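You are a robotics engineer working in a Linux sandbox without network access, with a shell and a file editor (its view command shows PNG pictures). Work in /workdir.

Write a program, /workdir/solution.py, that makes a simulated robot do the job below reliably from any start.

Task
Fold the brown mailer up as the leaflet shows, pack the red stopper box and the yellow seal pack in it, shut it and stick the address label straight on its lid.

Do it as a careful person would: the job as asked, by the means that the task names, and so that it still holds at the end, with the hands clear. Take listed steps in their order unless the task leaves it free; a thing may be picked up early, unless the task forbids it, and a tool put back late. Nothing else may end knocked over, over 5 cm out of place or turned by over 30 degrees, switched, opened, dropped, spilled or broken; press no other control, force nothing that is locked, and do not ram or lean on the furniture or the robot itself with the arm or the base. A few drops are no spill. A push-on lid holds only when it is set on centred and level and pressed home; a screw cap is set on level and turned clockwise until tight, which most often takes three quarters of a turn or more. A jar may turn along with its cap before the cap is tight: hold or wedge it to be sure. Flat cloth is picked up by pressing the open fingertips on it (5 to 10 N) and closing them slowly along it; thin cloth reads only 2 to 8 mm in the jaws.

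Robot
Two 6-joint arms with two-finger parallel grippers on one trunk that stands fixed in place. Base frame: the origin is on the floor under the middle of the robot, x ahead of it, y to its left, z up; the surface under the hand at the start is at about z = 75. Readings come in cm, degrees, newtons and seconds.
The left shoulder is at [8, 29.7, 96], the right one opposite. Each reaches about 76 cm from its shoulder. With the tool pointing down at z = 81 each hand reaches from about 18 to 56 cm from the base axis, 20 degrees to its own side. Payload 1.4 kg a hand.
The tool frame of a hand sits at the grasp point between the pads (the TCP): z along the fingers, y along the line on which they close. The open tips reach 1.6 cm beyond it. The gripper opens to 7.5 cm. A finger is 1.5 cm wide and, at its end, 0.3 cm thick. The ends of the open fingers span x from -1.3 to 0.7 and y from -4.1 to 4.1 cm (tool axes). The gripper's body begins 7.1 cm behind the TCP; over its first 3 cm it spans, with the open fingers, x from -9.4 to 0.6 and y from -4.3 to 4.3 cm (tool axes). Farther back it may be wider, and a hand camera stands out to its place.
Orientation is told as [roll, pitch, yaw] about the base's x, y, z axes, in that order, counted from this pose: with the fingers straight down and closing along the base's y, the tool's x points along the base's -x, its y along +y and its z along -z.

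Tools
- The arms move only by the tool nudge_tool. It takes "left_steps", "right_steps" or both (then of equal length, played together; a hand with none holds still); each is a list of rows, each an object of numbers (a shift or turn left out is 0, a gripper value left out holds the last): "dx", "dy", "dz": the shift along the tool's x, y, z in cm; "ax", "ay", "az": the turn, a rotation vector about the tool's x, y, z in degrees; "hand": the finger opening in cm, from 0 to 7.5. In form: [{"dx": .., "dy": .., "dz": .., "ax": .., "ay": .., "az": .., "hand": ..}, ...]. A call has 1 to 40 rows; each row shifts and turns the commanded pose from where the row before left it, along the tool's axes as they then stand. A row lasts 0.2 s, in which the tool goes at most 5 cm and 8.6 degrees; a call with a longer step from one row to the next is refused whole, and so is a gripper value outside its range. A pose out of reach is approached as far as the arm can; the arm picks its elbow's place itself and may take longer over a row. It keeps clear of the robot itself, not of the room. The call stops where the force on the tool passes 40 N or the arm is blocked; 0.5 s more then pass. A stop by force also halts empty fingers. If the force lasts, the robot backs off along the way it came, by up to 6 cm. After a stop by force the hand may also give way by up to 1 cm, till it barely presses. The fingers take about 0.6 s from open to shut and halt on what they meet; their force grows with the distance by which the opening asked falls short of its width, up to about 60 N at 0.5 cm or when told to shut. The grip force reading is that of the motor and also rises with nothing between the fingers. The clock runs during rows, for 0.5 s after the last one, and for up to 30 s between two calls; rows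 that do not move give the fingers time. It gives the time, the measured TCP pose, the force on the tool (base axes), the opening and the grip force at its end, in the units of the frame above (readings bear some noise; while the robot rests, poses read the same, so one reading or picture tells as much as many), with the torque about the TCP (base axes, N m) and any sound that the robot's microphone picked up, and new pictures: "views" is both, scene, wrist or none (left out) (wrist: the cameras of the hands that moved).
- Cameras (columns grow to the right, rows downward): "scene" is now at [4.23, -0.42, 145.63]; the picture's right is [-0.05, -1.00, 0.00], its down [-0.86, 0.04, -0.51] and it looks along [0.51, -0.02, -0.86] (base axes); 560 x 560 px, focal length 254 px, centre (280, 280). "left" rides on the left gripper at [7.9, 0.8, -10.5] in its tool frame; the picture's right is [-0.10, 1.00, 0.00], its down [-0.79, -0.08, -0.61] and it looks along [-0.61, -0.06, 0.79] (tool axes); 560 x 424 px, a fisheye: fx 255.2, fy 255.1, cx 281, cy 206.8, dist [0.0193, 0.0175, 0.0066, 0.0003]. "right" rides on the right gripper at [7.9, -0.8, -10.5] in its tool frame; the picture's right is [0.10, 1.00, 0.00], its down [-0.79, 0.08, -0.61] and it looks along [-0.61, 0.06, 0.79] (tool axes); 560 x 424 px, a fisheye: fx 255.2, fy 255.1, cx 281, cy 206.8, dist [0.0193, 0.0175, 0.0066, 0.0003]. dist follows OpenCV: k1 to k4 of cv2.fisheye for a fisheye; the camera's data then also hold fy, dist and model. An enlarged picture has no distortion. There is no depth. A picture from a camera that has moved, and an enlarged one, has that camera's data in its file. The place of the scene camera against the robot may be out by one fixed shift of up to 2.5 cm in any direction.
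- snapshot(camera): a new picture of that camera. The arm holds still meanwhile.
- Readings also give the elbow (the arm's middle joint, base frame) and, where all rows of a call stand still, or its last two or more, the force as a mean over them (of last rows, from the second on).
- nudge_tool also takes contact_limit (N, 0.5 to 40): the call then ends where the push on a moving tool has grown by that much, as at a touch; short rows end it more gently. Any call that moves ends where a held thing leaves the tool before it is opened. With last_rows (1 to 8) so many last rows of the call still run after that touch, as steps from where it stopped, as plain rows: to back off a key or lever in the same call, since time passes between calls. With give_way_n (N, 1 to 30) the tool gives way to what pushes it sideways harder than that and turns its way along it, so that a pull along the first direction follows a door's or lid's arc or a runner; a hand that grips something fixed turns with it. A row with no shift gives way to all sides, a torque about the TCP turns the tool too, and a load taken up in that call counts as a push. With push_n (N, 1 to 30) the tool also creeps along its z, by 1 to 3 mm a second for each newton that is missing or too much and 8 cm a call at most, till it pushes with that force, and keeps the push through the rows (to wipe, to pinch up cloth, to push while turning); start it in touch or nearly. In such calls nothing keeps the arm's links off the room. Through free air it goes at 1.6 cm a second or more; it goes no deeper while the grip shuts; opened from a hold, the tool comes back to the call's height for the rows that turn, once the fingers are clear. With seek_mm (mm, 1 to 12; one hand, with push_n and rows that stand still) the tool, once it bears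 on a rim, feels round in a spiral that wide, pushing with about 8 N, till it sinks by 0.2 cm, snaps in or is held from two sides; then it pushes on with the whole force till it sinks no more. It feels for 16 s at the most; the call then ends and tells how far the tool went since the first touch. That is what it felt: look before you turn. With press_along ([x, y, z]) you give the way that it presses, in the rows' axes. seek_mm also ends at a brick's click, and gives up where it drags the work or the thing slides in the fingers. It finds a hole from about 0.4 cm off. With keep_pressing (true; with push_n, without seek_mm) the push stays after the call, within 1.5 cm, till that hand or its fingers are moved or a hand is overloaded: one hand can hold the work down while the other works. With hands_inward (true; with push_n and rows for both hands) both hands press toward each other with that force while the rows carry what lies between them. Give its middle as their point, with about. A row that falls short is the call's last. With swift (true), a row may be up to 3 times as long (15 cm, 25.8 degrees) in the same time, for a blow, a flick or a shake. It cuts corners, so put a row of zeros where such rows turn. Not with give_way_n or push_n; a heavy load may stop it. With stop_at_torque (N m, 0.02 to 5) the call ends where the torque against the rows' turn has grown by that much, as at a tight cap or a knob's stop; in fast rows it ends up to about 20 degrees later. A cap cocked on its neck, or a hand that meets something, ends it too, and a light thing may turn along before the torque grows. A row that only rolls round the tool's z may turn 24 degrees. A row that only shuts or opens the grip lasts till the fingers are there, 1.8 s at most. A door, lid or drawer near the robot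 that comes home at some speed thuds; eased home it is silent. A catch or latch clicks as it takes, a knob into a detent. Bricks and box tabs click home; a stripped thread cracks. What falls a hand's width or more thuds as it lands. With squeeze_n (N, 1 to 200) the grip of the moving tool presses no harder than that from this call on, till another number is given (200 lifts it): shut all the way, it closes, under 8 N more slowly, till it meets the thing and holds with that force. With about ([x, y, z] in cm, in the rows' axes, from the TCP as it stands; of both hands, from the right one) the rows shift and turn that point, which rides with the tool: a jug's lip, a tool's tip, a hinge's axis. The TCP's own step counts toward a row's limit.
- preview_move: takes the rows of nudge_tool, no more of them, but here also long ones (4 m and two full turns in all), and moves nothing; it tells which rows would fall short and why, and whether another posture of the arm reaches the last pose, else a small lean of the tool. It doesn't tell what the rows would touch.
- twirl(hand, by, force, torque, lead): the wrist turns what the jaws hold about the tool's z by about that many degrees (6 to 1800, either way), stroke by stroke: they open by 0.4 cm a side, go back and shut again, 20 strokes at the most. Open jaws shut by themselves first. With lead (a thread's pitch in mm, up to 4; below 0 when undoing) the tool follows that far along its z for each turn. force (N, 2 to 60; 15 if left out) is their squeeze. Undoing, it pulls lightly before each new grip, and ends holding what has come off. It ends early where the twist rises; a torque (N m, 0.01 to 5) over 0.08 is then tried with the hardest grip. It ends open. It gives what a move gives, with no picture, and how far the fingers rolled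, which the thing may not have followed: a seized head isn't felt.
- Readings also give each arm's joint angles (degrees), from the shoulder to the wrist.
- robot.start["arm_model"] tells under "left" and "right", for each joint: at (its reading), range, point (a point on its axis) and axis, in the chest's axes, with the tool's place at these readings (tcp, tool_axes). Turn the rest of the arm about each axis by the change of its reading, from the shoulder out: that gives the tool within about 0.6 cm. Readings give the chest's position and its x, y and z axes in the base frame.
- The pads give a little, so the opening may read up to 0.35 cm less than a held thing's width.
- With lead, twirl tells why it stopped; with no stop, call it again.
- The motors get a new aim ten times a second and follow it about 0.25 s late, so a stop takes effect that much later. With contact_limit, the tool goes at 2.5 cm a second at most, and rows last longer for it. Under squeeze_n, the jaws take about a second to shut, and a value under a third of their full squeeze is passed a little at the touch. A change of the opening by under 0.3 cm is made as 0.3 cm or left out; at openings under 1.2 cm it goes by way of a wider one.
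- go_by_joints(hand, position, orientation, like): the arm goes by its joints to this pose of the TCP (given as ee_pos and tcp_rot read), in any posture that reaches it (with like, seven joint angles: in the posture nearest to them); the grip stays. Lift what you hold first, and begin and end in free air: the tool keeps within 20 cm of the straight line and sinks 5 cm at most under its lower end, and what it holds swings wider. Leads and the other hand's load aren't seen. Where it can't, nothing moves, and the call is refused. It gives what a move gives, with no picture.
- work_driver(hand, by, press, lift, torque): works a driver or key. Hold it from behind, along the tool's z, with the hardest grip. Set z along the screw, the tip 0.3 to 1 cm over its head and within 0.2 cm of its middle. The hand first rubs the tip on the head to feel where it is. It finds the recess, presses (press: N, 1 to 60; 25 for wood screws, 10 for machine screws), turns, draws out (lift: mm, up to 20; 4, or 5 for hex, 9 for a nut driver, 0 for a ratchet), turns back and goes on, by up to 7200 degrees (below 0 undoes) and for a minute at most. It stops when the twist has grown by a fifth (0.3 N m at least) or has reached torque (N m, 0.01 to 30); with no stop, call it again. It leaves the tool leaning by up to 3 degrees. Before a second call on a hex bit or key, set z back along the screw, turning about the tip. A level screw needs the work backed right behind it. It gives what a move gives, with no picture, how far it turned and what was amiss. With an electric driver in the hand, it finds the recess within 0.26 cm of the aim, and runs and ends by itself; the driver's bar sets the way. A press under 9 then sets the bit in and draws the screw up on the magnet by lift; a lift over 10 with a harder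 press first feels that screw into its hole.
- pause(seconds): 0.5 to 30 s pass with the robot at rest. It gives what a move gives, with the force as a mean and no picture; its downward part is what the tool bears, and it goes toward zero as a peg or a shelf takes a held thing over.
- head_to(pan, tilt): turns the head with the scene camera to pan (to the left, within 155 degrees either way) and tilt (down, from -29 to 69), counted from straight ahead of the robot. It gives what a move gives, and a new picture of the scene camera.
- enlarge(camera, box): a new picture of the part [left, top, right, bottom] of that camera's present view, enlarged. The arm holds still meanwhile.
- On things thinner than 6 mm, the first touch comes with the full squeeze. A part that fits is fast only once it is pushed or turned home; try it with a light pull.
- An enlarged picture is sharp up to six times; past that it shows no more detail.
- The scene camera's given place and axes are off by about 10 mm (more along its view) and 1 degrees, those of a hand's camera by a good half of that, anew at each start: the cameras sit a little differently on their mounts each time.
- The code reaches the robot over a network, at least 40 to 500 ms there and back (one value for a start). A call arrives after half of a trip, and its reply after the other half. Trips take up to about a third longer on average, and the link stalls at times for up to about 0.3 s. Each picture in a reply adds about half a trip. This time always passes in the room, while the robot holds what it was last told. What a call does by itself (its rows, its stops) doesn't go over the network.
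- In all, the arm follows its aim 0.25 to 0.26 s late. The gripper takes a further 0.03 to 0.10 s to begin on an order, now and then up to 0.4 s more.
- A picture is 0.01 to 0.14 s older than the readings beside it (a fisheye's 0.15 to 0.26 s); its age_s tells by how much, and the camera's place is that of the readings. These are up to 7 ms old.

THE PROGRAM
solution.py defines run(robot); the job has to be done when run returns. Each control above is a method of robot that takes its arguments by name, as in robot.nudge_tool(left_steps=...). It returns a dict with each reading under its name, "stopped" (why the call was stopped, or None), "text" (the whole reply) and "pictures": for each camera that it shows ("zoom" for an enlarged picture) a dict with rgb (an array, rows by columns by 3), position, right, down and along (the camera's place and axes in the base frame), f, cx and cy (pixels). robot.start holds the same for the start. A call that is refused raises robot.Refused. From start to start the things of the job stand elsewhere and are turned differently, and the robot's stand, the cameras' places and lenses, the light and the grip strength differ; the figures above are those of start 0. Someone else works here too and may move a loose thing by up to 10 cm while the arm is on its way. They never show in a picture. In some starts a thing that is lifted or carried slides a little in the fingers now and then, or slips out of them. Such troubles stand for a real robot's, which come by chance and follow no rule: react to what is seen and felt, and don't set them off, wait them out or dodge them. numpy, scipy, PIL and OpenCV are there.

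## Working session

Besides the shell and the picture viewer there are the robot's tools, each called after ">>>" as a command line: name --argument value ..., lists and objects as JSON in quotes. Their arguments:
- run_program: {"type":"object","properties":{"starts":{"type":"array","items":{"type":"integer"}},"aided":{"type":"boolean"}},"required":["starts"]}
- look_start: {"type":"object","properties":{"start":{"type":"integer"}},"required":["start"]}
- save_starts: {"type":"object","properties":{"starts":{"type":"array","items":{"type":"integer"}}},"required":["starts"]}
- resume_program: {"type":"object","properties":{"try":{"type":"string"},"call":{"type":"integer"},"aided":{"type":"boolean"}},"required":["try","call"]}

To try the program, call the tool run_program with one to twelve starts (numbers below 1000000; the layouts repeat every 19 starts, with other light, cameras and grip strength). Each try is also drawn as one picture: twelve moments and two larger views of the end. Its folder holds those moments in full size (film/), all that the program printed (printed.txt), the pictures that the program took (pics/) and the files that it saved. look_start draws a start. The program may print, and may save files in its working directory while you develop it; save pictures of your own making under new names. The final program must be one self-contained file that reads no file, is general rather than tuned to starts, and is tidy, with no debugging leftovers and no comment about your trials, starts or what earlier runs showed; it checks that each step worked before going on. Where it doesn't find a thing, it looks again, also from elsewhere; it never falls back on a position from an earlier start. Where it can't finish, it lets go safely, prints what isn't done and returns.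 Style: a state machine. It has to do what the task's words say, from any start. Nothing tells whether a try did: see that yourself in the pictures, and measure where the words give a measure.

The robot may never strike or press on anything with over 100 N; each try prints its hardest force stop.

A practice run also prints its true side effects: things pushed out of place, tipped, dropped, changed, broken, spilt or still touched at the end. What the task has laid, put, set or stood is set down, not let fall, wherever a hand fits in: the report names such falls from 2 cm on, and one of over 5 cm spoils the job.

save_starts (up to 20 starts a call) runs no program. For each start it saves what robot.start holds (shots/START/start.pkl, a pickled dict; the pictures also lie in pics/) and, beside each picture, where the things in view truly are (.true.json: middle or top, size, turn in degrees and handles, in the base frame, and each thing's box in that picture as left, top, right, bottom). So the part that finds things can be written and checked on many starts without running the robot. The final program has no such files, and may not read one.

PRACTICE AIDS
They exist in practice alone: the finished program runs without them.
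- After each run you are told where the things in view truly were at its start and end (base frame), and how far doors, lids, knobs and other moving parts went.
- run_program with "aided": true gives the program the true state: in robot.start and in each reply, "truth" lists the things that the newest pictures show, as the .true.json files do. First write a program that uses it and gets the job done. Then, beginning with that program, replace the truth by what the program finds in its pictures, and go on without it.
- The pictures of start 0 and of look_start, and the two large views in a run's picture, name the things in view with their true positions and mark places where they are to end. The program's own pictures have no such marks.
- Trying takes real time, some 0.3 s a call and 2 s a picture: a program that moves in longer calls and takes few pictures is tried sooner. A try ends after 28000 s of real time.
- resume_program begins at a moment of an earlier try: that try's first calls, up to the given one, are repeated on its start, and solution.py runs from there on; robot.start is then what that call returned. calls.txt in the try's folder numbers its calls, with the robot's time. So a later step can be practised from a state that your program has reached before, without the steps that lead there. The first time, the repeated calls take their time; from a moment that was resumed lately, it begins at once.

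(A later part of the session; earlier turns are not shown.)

```bash
cd /workdir/dev; ls -la; wc -l *.py; cat core.py
```

```text
total 1840
drwxr-xr-x 2 agent agent    4096 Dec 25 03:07 .
drwxr-xr-x 7 agent agent    4096 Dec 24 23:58 ..
-rw-r--r-- 1 agent agent 1739762 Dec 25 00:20 blank.png
-rw-r--r-- 1 agent agent    3377 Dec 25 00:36 core.py
-rw-r--r-- 1 agent agent    2595 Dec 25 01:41 dry.py
-rw-r--r-- 1 agent agent     467 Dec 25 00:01 e1.py
-rw-r--r-- 1 agent agent    2052 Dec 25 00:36 e2.py
-rw-r--r-- 1 agent agent    3151 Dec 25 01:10 e3.py
-rw-r--r-- 1 agent agent    1939 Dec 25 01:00 e4.py
-rw-r--r-- 1 agent agent    4256 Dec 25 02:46 exp0.py
-rw-r--r-- 1 agent agent   10108 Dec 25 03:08 f1.py
-rw-r--r-- 1 agent agent    3067 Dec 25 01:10 fitg.py
-rw-r--r-- 1 agent agent    1194 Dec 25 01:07 fitg2.py
-rw-r--r-- 1 agent agent    1135 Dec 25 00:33 fitk.py
-rw-r--r-- 1 agent agent      84 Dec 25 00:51 fp.py
-rw-r--r-- 1 agent agent    2535 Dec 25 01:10 guard.py
-rw-r--r-- 1 agent agent     308 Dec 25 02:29 lay.py
-rwxr-xr-x 1 agent agent     236 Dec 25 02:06 lg.sh
-rw-r--r-- 1 agent agent     899 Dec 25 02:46 mk.py
-rw-r--r-- 1 agent agent     900 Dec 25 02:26 mont.py
-rw-r--r-- 1 agent agent     817 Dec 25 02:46 rd.py
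-rw-r--r-- 1 agent agent     618 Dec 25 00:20 rect.py
-rwxr-xr-x 1 agent agent     207 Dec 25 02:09 sh.sh
-rw-r--r-- 1 agent agent   13595 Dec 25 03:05 sim.py
-rw-r--r-- 1 agent agent     310 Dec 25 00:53 t3.py
-rw-r--r-- 1 agent agent     964 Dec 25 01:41 t4.py
-rw-r--r-- 1 agent agent     489 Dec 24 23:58 t_kin.py
-rw-r--r-- 1 agent agent    1376 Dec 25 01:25 top.py
-rw-r--r-- 1 agent agent    1706 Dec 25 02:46 x1.py
  102 core.py
   39 dry.py
   11 e1.py
   45 e2.py
   67 e3.py
   38 e4.py
   79 exp0.py
  168 f1.py
   55 fitg.py
   19 fitg2.py
   22 fitk.py
    1 fp.py
   37 guard.py
   10 lay.py
   17 mk.py
   18 mont.py
   14 rd.py
   15 rect.py
  156 sim.py
    7 t3.py
   16 t4.py
   11 t_kin.py
   19 top.py
   26 x1.py
  992 total
import numpy as np
import cv2
from scipy.spatial.transform import Rotation
from scipy.optimize import least_squares
from scipy import ndimage

SIDE = {"left": 1, "right": -1}
OTHER = {"left": "right", "right": "left"}
DOWN = np.diag([-1.0, 1.0, -1.0])
EX, EY, EZ = np.eye(3)


def vec(*a):
    return np.array(a, float)


def unit(v):
    return np.asarray(v, float) / np.linalg.norm(v)


def turn(axis, degrees):
    return Rotation.from_rotvec(np.asarray(axis, float) * np.radians(degrees)).as_matrix()


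def rotvec(R):
    return Rotation.from_matrix(R).as_rotvec(degrees=True)


def from_rotvec(v):
    return Rotation.from_rotvec(v, degrees=True).as_matrix()


def from_rpy(rpy):
    return Rotation.from_euler("xyz", rpy, degrees=True).as_matrix() @ DOWN


def to_rpy(R):
    return Rotation.from_matrix(R @ DOWN).as_euler("xyz", degrees=True)


def wrap(a):
    return (a + 180.0) % 360.0 - 180.0


def axes(z, x):
    """Tool axes with the fingers along z and the tool's x as near to x as can be."""
    z = unit(z)
    x = unit(np.asarray(x, float) - z * np.dot(x, z))
    return np.column_stack([x, np.cross(z, x), z])


JOINT_LOW = vec(-148, -88, 2, -88, 2, -118)
JOINT_HIGH = vec(173, 118, 175, 88, 178, 118)


def joints_for(hand, p, R):
    """Joint angles that put the TCP at p with axes R, and the least room (degrees) to a limit."""
    s = SIDE[hand]
    w = p - 16.63 * R[:, 2] - 4.4 * R[:, 0] - vec(6, 30 * s, 96)
    az = np.arctan2(w[1], w[0])
    radial, lateral = vec(np.cos(az), np.sin(az), 0), vec(-np.sin(az), np.cos(az), 0)
    z = R[:, 2]
    q6 = np.arccos(np.clip(-s * z @ lateral, -1, 1))
    pitch = np.arctan2(z @ radial, z[2]) % (2 * np.pi)
    x0 = radial * np.cos(pitch) - EZ * np.sin(pitch)
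    q7 = s * np.arctan2(-np.cross(x0, R[:, 0]) @ z, x0 @ R[:, 0])
    r, h = w @ radial - 2 - 7.4 * np.sin(pitch), w[2] - 7.4 * np.cos(pitch)
    upper, fore, bend = 26.4, np.hypot(24.5, 6), np.arctan2(6, 24.5)
    d = np.hypot(r, h)
    c = (d * d - upper ** 2 - fore ** 2) / (2 * upper * fore)
    elbow = np.arccos(np.clip(c, -1, 1))
    q2 = np.arctan2(r, h) - np.arctan2(fore * np.sin(elbow), upper + fore * np.cos(elbow))
    q4 = elbow + bend
    q = np.degrees([-s * az, q2, q4, pitch - q2 - q4, q6, q7])
    room = min((q - JOINT_LOW).min(), (JOINT_HIGH - q).min(), (upper + fore - d) * 10)
    return q, room


def chain(hand, q):
    """Points on and axes of the six joints, and the TCP's place and axes."""
    s = SIDE[hand]
    steps = (vec(6, 30 * s, 96), vec(2, 0, 0), vec(0, 0, 26.4), vec(-6, 0, 24.5), vec(0, 0, 7.4), vec(0, 0, 0))
    hinges = (-s * EZ, EY, EY, EY, -s * EX, EY)
    p, R, points, dirs = np.zeros(3), np.eye(3), [], []
    for step, hinge, angle in zip(steps, hinges, q):
        p = p + R @ step
        points.append(p)
        dirs.append(R @ hinge)
        R = R @ turn(hinge, angle)
    return np.array(points), np.array(dirs), p + R @ vec(4.4, -16.63 * s, 0), R @ axes(-s * EY, EX)


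STIFFNESS = vec(80, 80, 80, 10, 10, 10)


def pushing(hand, p, R, force, point):
    """The pose to ask for, so that the soft arm stands at (p, R) and pushes with force at point."""
    q, _ = joints_for(hand, p, R)
    points, dirs, p0, R0 = chain(hand, q)
    torque = np.cross(dirs, (point - points) / 100) @ force
    _, _, p1, R1 = chain(hand, q + np.degrees(torque / STIFFNESS))
    return p + p1 - p0, R1 @ R0.T @ R
```

```bash
cd /workdir/dev; cat exp0.py fp.py mk.py; cat f1.py
```

```text
import pickle,time
class Rig:
    def __init__(s,robot):
        s.skip=0;s.robot=robot;s.now=robot.start;s.log=[]
        s.cmd={h:s.pose(h) for h in SIDE}
    def pose(s,h): return np.array(s.now[h+'_ee_pos']),from_rpy(s.now[h+'_tcp_rot'])
    def call(s,name,**k):
        t=time.time()
        r=getattr(s.robot,name)(**k);s.now={**{a:b for a,b in s.now.items() if a.startswith(('left_','right_'))},**r}
        s.log.append((name,k,s.now,dict(s.cmd)))
        for a,b in r.items():
            if any(w in (a+str(b)[:80]).lower() for w in ('click','sound','heard','thud')) and a not in ('text','truth','pictures'): s.note('   !!',len(s.log)+s.skip,a,b);s.heard=b
        return s.now
    def note(s,*a): print(*a,file=open('log.txt','a'))
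    def save(s): pickle.dump(s.log,open('log.pkl','wb'))
    def move(s,goals,speed=3.0,spin=7.0,**opt):
        # goals: hand -> list of (p,R,opening)
        m=max(len(g) for g in goals.values());rows={h:[] for h in goals}
        for k in range(m):
            n=1
            for h,g in goals.items():
                if k<len(g):
                    p,R=s.cmd[h];n=max(n,np.linalg.norm(g[k][0]-p)/speed,np.linalg.norm(rotvec(R.T@g[k][1]))/spin)
            n=int(np.ceil(n))
            for h,g in goals.items():
                p,R=s.cmd[h];p1,R1,o=g[k] if k<len(g) else (p,R,None)
                rv=rotvec(R.T@R1)/n
                for i in range(n):
                    d=R.T@(p1-p)/n
                    row=dict(zip(('dx','dy','dz','ax','ay','az'),map(float,np.r_[d,rv])))
                    if o is not None: row['hand']=float(o)
                    rows[h].append(row);R=R@from_rotvec(rv)
                s.cmd[h]=(np.array(p1,float),R1)
        N=len(next(iter(rows.values())))
        for i in range(0,N,40):
            r=s.call('nudge_tool',**{h+'_steps':v[i:i+40] for h,v in rows.items()},**opt)
            short=[v for k,v in r.items() if 'out of reach' in k]
            if r['stopped'] or short:
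                print('STOPPED',len(s.log),r['stopped'],short);s.stops=getattr(s,'stops',0)+1
                if s.stops>2: raise SystemExit
                for h in goals: s.cmd[h]=s.pose(h)
                break
        for h in goals:
            p,R=s.pose(h)
            s.note(len(s.log)+s.skip,h,'t',r['time'],'at',np.round(p,2),'err',np.round(p-s.cmd[h][0],2),np.round(rotvec(R@s.cmd[h][1].T),1),'F',r[h+'_ft_force'],'o',r[h+'_opening'],'room',round(joints_for(h,p,R)[1]))
        return r
    def zoom(s,p,size,cam='scene'):
        c=s.scene;d=np.array(p)-c['position']
        u=c['cx']+c['f']*(d@c['right'])/(d@c['along']);v=c['cy']+c['f']*(d@c['down'])/(d@c['along'])
        k=size/2*c['f']/(d@c['along'])
        return s.call('enlarge',camera='scene',box=[int(u-k),int(v-k),int(u-k)+int(2*k),int(v-k)+int(2*k)])
    def head(s,pan,tilt): s.scene=s.call('head_to',pan=pan,tilt=tilt)['pictures']['scene']
    def jpath(s,h,p,R,o=None,start=None):
        p0,R0=start or s.cmd[h]
        q0,_=joints_for(h,p0,R0);q1,room=joints_for(h,p,R)
        if room<1: s.note('NOT REACHABLE',h,p,np.round(q1))
        n=max(1,int(np.abs(q1-q0).max()/5))
        while True:
            out=[chain(h,q0+(q1-q0)*k/n)[2:] for k in range(n+1)]
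            if all(np.linalg.norm(a[0]-b[0])<2.9 and np.linalg.norm(rotvec(a[1].T@b[1]))<6.9 for a,b in zip(out,out[1:])): break
            n+=1
        return [(a,b,o) for a,b in out[1:-1]]+[(np.array(p,float),R,o)]
    def truth(s):
        out=[]
        for t in s.now.get('truth',[]):
            n=t['name'].replace('brown mailer','').strip()
            if 'now' in t:
                if abs(t['now'])>0.5: out.append('%s %.0f'%(n,t['now']))
            elif n=='': out.append('M %s %s %s'%(t['centre'],t['yaw'],t['tilt']))
        s.note('   T',len(s.log)+s.skip,'; '.join(out))
TIP=vec(0,0,1.6)
def at(tip,R,o=None,off=TIP): return (np.array(tip,float)-R@off,R,o)
def push(h,tip,R,F,o=None,off=TIP):
    p,R=pushing(h,np.array(tip,float)-R@off,R,np.array(F,float),np.array(tip,float));return p,R,o
def frame(g):
    th={t['name'].replace('brown mailer','').strip():t for t in g.now['truth']}
    m=th[''];a=m['yaw']+90
    return vec(*m['centre'][:2],75.0),turn(EZ,a)
def best(h,p,Rs): return max(Rs,key=lambda R:joints_for(h,p-R@TIP,R)[1])
FP={220.8: 0, 280.3: 1, 209.7: 2, 210.2: 3, 252.5: 4, 210.1: 5, 275.5: 6, 212.2: 7}
# mk.py FILES -- RUN:CALL:FUNC ... : build solution.py that dispatches on the resumed moment
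import sys,glob,pickle
from core import *
a=sys.argv[1:];k=a.index('--');src=''.join(open(f).read()+'\n' for f in ['core.py','exp0.py']+a[:k]);T={}
for x in a[k+1:]:
    run,call,fn=x.split(':');L=pickle.load(open(glob.glob('/workdir/runs/%s*/log.pkl'%run)[0],'rb'));L=[None]*getattr(L[0][1],'get')('skip',0)+L
    n,_,r,cmd=L[int(call)-1];T[r['time']]=({h:(c[0].tolist(),c[1].tolist()) for h,c in cmd.items()},fn,int(call))
src+='''
RESUME=%r
def run(robot):
    t=robot.start['time'];cmd,fn,call=RESUME[min(RESUME,key=lambda k:abs(k-t))]
    g=Rig(robot);g.cmd={h:(np.array(c[0]),np.array(c[1])) for h,c in cmd.items()};g.skip=call;g.head(0,62);g.log[0][1]['skip']=call
    g.box=(vec(38,0,75),np.eye(3));see(g)
    try: globals()[fn](g)
    finally: g.save()
'''%T
open('../solution.py','w').write(src)
class Frame:
    """The mailer's frame as one hand sees it: u toward the lid, w toward that hand's side, z up."""
    def __init__(s,h,o,M): s.h,s.o,s.M,s.s=h,o,M,SIDE[h]
    def d(s,u,w,z): return s.M@vec(u,s.s*w,z)
    def p(s,u,w,z): return s.o+s.d(u,w,z)
    def R(s,yaw=0,out=0,back=0,swing=0):
        return s.M@turn(EX,-s.s*out)@turn(EY,-back)@turn(EX,-s.s*swing)@turn(EZ,-s.s*yaw)@DOWN
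    def way(s,tip,R,o=0,finger=0,F=None):
        # finger: -1 the inner one (at yaw 0; the near one at yaw 90), +1 the outer one
        off=TIP+vec(0,s.s*finger*o/2,0);t=s.p(*tip);R=s.R(*R)
        return at(t,R,o,off) if F is None else push(s.h,t,R,s.d(*F),o,off)
def fr(g,h): return Frame(h,*g.box)
def see(g,size=50):
    g.zoom(g.box[0]+EZ*4,size);g.truth();g.box=frame(g)
def angle(g,n): return ([t['now'] for t in g.now['truth'] if t['name']=='brown mailer '+n and 'now' in t]+[90])[0]
def go(g,h,ways,**k): return g.move({h:ways},**k)
def rise(g,h,dz=14,o=None):
    p,R=g.pose(h);go(g,h,[(p,R,None),(p+EZ*dz,R,o)],speed=2)
def away(g,h,o=0): go(g,h,g.jpath(h,vec(30,SIDE[h]*27,93),DOWN,o))
def press(g,h,u,w,R,F=15,o=0,high=12):
    f=fr(g,h)
    go(g,h,g.jpath(h,*f.way((u,w,high),R,o))+[f.way((u,w,1.5),R,o)])
    go(g,h,[f.way((u,w,.25),R,o),f.way((u,w,.25),R,o,F=(0,0,-F))],speed=.6)
def arc(r,a,n=0):
    a=np.radians(a);return r*np.cos(a)+n*np.sin(a),r*np.sin(a)-n*np.cos(a)
def back_ear(g,h):
    f=fr(g,h);k=OTHER[h];U=8.5;b=P_['earback']
    press(g,k,U,5.5,(0,15,b))
    go(g,h,g.jpath(h,*f.way((U,16.4,9),(0,7,b),7.5,1))+[f.way((U,16.4,1.3),(0,7,b),7.5,1)])
    go(g,h,[f.way((U,16.4,0),(0,7,b),7.5,1,(0,0,-3)),f.way((U,15.1,0),(0,7,b),7.5,1,(0,-5,-3))],speed=.5)
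    W=[]
    for a in (7,14,21,28,35,42):
        w,z=arc(5.6,a);fw,fz=arc(-5,a,-1)
        W.append(f.way((U,9.48+w,z+.3),(0,7-.6*a,b),7.5,1,(0,fw,fz)))
    go(g,h,W,speed=.6)
    go(g,h,[f.way((U,15.2,5),(0,-15,b),7.5,1),f.way((U,17,6),(0,7,b),7.5,1),f.way((U,17.3,4),(0,35,b),0),f.way((U,16.6,1.2),(0,35,b),0)])
    see(g)
    W=[f.way((U,16,.3),(0,35,b)),f.way((U,13.7,.4),(0,35,b))]
    for a in range(20,171,15):
        w,z=arc(4.2,a,.3);fw,fz=arc(0,a,-1.5)
        W.append(f.way((U,9.48+w,z+.12),(0,35-max(0,a-110)*.5,b),F=(0,fw,fz)))
    W.append(f.way((U,5.5,.8),(0,5,b),F=(0,0,-3)))
    go(g,h,W,speed=1);see(g)
    go(g,h,[f.way((U,6,3),(0,5,b)),f.way((U,9,5),(0,10,b)),f.way((U,11,9),(0,10,b))],speed=1.5)
    rise(g,k,10);see(g)
def front_wall(g,h):
    k=OTHER[h];V=P_['V'];t=P_['out'];L=P_['wallback'];f=fr(g,h);keep=g.cmd[k]+(None,);o=P_['fo'];R=(90,0,L,t)
    go(g,h,g.jpath(h,*f.way((-15,V,7),R,o,-1)))
    T=turn(g.box[1]@EY,P_['tipup']);c=f.p(13,0,0);p,Rk=g.cmd[k];go(g,k,[(c+T@(p-c),T@Rk,None)],speed=.6,spin=3);see(g);f=fr(g,h)
    go(g,h,[f.way((-14.5,V,1.1),R,o,-1),f.way((-12,V,1.1),R,o,-1),f.way((-10.3,V,1.6),R,o,-1)],speed=1);see(g)
    go(g,k,[keep],speed=.6,spin=3);see(g);unpinch(g,k,3,8);f=fr(g,h)
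    press(g,k,P_['HU'],P_['HV'],(P_['HY'],P_['HO'],P_['HB']));see(g)
    W=[]
    for a in range(45,166,15):
        u,z=arc(P_['r'],a,.3+1.2*max(0,1-a/75));fu,fz=arc(0,a,-1.5-a/40)
        W.append(f.way((-6.15-u,V,z+.12),R,o,-1,F=(-fu,0,fz)))
    W.append(f.way((-6.15+P_['r']-.2,V,.6),R,o,-1,F=(0,0,-8)))
    go(g,h,W[:5],speed=1);see(g);go(g,h,W[5:],speed=1);see(g)
    go(g,h,[f.way((u,V,z),R,o,-1) for u,z in ((-2,3),(-5,5.5),(-8,8))]+[f.way((-8,V+8,13),(90,t,10),o,-1)],speed=1.5)
    see(g)
def pinch_front(g,h):
    f=fr(g,h);R=(90,26,0)
    go(g,h,g.jpath(h,*f.way((-6.3,6,11),R,4.5))+[f.way((-6.3,6,3.5),R,4.5)])
    go(g,h,[f.way((-6.3,6,3.5),R,0)],squeeze_n=30)
    go(g,h,[f.way((-6.3,6,3.5),R,0,F=(0,0,-4))],speed=.5)
def unpinch(g,h,o=5,dz=7):
    p,R=g.pose(h);go(g,h,[(p,R,None),(p,R,o),(p+EZ*dz,R,o)],speed=2)
def front_ear(g,h):
    f=fr(g,h);R=(90,26,0);Z=3.8
    go(g,h,g.jpath(h,*f.way((-9,14.5,10),R,0))+[f.way((-9,13.8,Z),R,0)])
    W=[]
    for a in (0,20,40,60,80):
        w,u=arc(3.9,a,.8+a/80)
        W.append(f.way((-6.15+u,9.48+w,Z),R,0))
    W+=[f.way((-2.6,11,Z),R,o,1) for o in (2,4,6)]
    W+=[f.way((-2.6,9,Z),R,6,1),f.way((-3,7.8,Z),R,5.5,1),f.way((-3.8,6.8,Z),R,4,1)]
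    go(g,h,W,speed=1);see(g)
    go(g,h,[f.way((-6.15+.2+o/8,6.5,Z),R,o) for o in (3,2,1)]+[f.way((-6.1,6.5,Z),R,0)],speed=1,squeeze_n=20)
    go(g,h,[f.way((-6.1,6.5,Z),R,0,F=(0,0,-4))],speed=.5);see(g)
def unear(g,h):
    f=fr(g,h);R=(90,26,0);Z=3.8
    go(g,h,[f.way((-6.1,6.5,Z),R,0),f.way((-5,7,Z),R,3),f.way((-4.5,8.5,Z+1),R,5.5),f.way((-4.5,11,Z+2),R,5.5),f.way((-4.5,12,10),R,5.5)],speed=1.5)
def carry(g,h,c,yaw=0,speed=1.5):
    o,M=g.box;T=turn(EZ,yaw)@M.T;p,R=g.cmd[h];o1=vec(*c,75)
    go(g,h,[(o1+T@(p-o),T@R,None)],speed=speed);g.box=(o1,turn(EZ,yaw))
def haul(g,h,c,yaw=0):
    grip_ear(g,h,0,25);see(g);carry(g,h,c,yaw);see(g)
def grip_ear(g,h,a,b):
    f=fr(g,h);u,z=arc(4.2,a,-4.0);R=f.R(0,0,b);p=f.p(6.15+u,9.48,z+.12)
    go(g,h,g.jpath(h,p+EZ*6,R,4)+[(p,R,4)]);go(g,h,[(p,R,0)],squeeze_n=200)
    return g.pose(h)+(a,)
def turn_ear(g,h,grip,angles,F=6):
    f=fr(g,h);p,R,a0=grip;c=f.p(6.15,9.48,.12);W=[]
    for a in angles:
        T=turn(g.box[1]@-EY,a-a0);M=.66*(min(a,14)+.42*max(0,a-14))
        W.append(pushing(h,c+T@(p-c),T@R,-F*EZ,c+f.d(-M/F,0,0))+(None,))
    go(g,h,W,speed=.8,spin=4)
def back_wall(g,h):
    k=OTHER[h];b=P_['b0']
    away(g,h);G=grip_ear(g,k,0,b);turn_ear(g,k,G,[0,15,30,44]);see(g)
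    G=grip_ear(g,h,angle(g,'back wall'),b);turn_ear(g,h,G,[G[2]]);unpinch(g,k,3,0)
    f=fr(g,k);p,R=g.cmd[k];go(g,k,[(p-R[:,2]*7,R,3),(p-R[:,2]*7+f.d(-3,10,3),f.R(0,10,20),3)]);see(g)
    aim=P_['aim'];turn_ear(g,h,G,np.linspace(G[2],aim,5));box=g.box;see(g)
    for i in range(3):
        a=angle(g,'back wall')
        if abs(a-P_['aim'])<1.5: break
        aim+=P_['aim']-a;now=g.box;g.box=box;turn_ear(g,h,G,[aim]);see(g)
def tip_up(g,k,a):
    f=fr(g,k);T=turn(f.d(1,0,0),-a*f.s);c=f.p(0,9.8,0);p,R=g.cmd[k]
    return (c+T@(p-c),T@R,None)
def side(g,h):
    f=fr(g,h);k=OTHER[h];U=P_['U'];b=P_['sb'];keep=g.cmd[k]+(None,)
    go(g,h,g.jpath(h,*f.way((U,27,8),(0,40,15),0)))
    go(g,k,[tip_up(g,k,12)],speed=.5,spin=3)
    go(g,h,[f.way((U,26,2.5),(0,40,15),0),f.way((U,22.4,3),(0,40,15),0)],speed=1.5)
    go(g,k,[keep],speed=.5,spin=3);see(g,60);f=fr(g,h);f.o=f.o+f.d(0,P_['ew'],P_['ez'])
    W=[f.way((U,w,z),(0,t,b),o,-1,(0,-fw,fz)) for w,z,t,o,fw,fz in ((19.7,7.4,42,2,.7,.7),(15.8,10.5,45,5,1.3,0),(12,11.3,45,6.7,1.5,-.5),(8.7,11,45,6.7,1.7,-1))]
    W+=[f.way((U,10,z),(0,t,b),o,1,(0,-P_['N'],-2)) for z,t,o in ((5.2,45,6.7),(5,27,6.1),(4.4,8,5.4))]
    go(g,h,W,speed=1,squeeze_n=40);see(g,40)
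def clinch(g,h):
    f=fr(g,h);U=P_['U'];b=P_['sb'];f.o=f.o+f.d(0,P_['ew'],P_['ez']);Z=P_['Z']
    def look(): g.zoom(f.p(0,6,3),26);g.truth();g.note('   T o',g.now[h+'_opening'])
    go(g,h,[f.way((U,10,z),(0,0,b),o,1,(0,-2,-3)) for z,o in ((3,4.8),(Z,4.6))],speed=.8);look()
    go(g,h,[f.way((U,10,Z+.2),(0,0,b),o,1,(0,0,0)) for o in (3.5,2.5,1.5)]+[f.way((U,9.5,Z+.2),(0,0,b),0)],speed=.5,squeeze_n=P_['sq']);look()
    def roll(a,o=0,F=None):
        T=turn(f.d(1,0,0),-a*f.s);c=f.p(0,9.83,0);p,R,_=f.way((U,9.5,Z+.2),(0,0,b),0,F=F);return c+T@(p-c),T@R,o
    for i in range(3):
        if g.now[h+'_opening']<1.05: break
        go(g,h,[roll(P_['rock']),roll(-3),roll(0)],speed=.5,spin=2);look()
    go(g,h,[roll(0,0,(0,0,-8))],speed=.3,squeeze_n=4);look()
def thing(g,n): return [t for t in g.now['truth'] if t['name']==n][0]
def label_test(g,az,p):
    h='right';away(g,'left');go(g,h,g.jpath(h,vec(20,-50,97),DOWN,4.5));g.head(-35,55);t=thing(g,'address label');L=vec(*t['centre']);d=turn(EZ,t['yaw']+90)@EX
    def look(at,size=22):
        g.zoom(at,size);g.note('   label',[(x['centre'],x['yaw'],x['tilt'],x['size']) for x in g.now['truth'] if 'label' in x['name']])
    look(L);z=turn(EZ,az)@d;lat=np.cross(EZ,z);R=turn(lat,p)@axes(z,lat);off=1.2*az/30;tip=L-d*2.95-np.cross(EZ,d)*off
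    go(g,h,g.jpath(h,*at(tip-z*3+EZ*7,R,4.5))+[at(tip-z*3,R,4.5)]);go(g,h,[at(tip,R,4.5)],speed=1,views='wrist');look(L)
    go(g,h,[at(tip,R,0)],squeeze_n=15,views='wrist');look(L)
    go(g,h,[at(tip+EZ*2-d,R,0)],speed=.5);look(L);go(g,h,[at(tip+EZ*8-d*2,R,0)],speed=1,views='wrist');look(L+EZ*5)
    inhand=R.T@turn(lat,p)@np.c_[d,np.cross(EZ,d),EZ];g.head(0,62);o,M=g.box;o=o+M@vec(18,0,0);g.box=o,M
    def way(q,far,lift,op=0):
        B=M@turn(EY,q);return at(o+M@vec(4.25-far,-1.75-off,.25+lift),B@inhand.T,op)
    go(g,h,g.jpath(h,*way(35,5.9,12))+[way(35,5.9,6)],views='wrist');look(o+EZ*4,26)
    go(g,h,[way(35,5.9,4.1)],speed=.5);look(o,26);go(g,h,[way(35,6.7,2.5),way(35,7.1,1)],speed=.5,views='wrist');look(o,26)
    press(g,'left',2,.5,(70,35,5),F=6);look(o,26)
    go(g,h,[way(35,7.1,1.3,1.3)]);look(o,26);go(g,h,[way(35,10,1.3,1.3)],speed=.5);look(o,26);go(g,h,[way(35,11,8,1.3)],views='wrist');look(o,26)
    rise(g,'left',12);away(g,h);away(g,'left');look(o,26)
P_=dict(Z=1.3,sq=60,rock=8,cx=43,tipup=12,HB=8,HU=2.5,fo=7.5,earback=4,b0=-2,pin=8,sb=32,U=-.5,N=4,ew=0,ez=0,aim=88,wallback=45,V=3,Y=90,out=20,HV=3,HY=25,HO=20,E=35,r=5.3,dV=0,O2=14)
def stage(g,n):
    if n==0: away(g,'left');back_ear(g,'left');back_ear(g,'right');see(g)
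    if n==1: away(g,'right');haul(g,'left',(P_['cx'],1))
    if n==2: front_wall(g,'right');rise(g,'left',12);away(g,'left');see(g)
    if n==3:
        pinch_front(g,'right');front_ear(g,'left');unpinch(g,'right');front_ear(g,'right');unear(g,'left');away(g,'left');see(g)
        carry(g,'right',(37,0));unear(g,'right');away(g,'right');see(g)
    if n==4: back_wall(g,'right');carry(g,'right',(39,0));see(g)
    if n==5: side(g,'left')
    if n==6: clinch(g,'left')
    if n==7: go(g,'left',[g.cmd['left']+(0,)],squeeze_n=30);unpinch(g,'right',3,8);side(g,'right')
    if n==8: clinch(g,'right');unpinch(g,'right',4,8);unpinch(g,'left',4,8);see(g)
def run(robot):
    V=FP[robot.start['pictures']['scene']['f']]
    g=Rig(robot);g.head(0,62);g.box=frame(g)
    try:
        if V==2: P_.update(U=-1.5,sb=28,out=8)
        if V>2: return label_test(g,*((0,30),(30,15),(35,35))[V-3])
        for n in ((0,1,2,3,4,5,6),(0,4,5,6))[V%2]: g.note('== stage',n);stage(g,n)
    finally: g.save()
```

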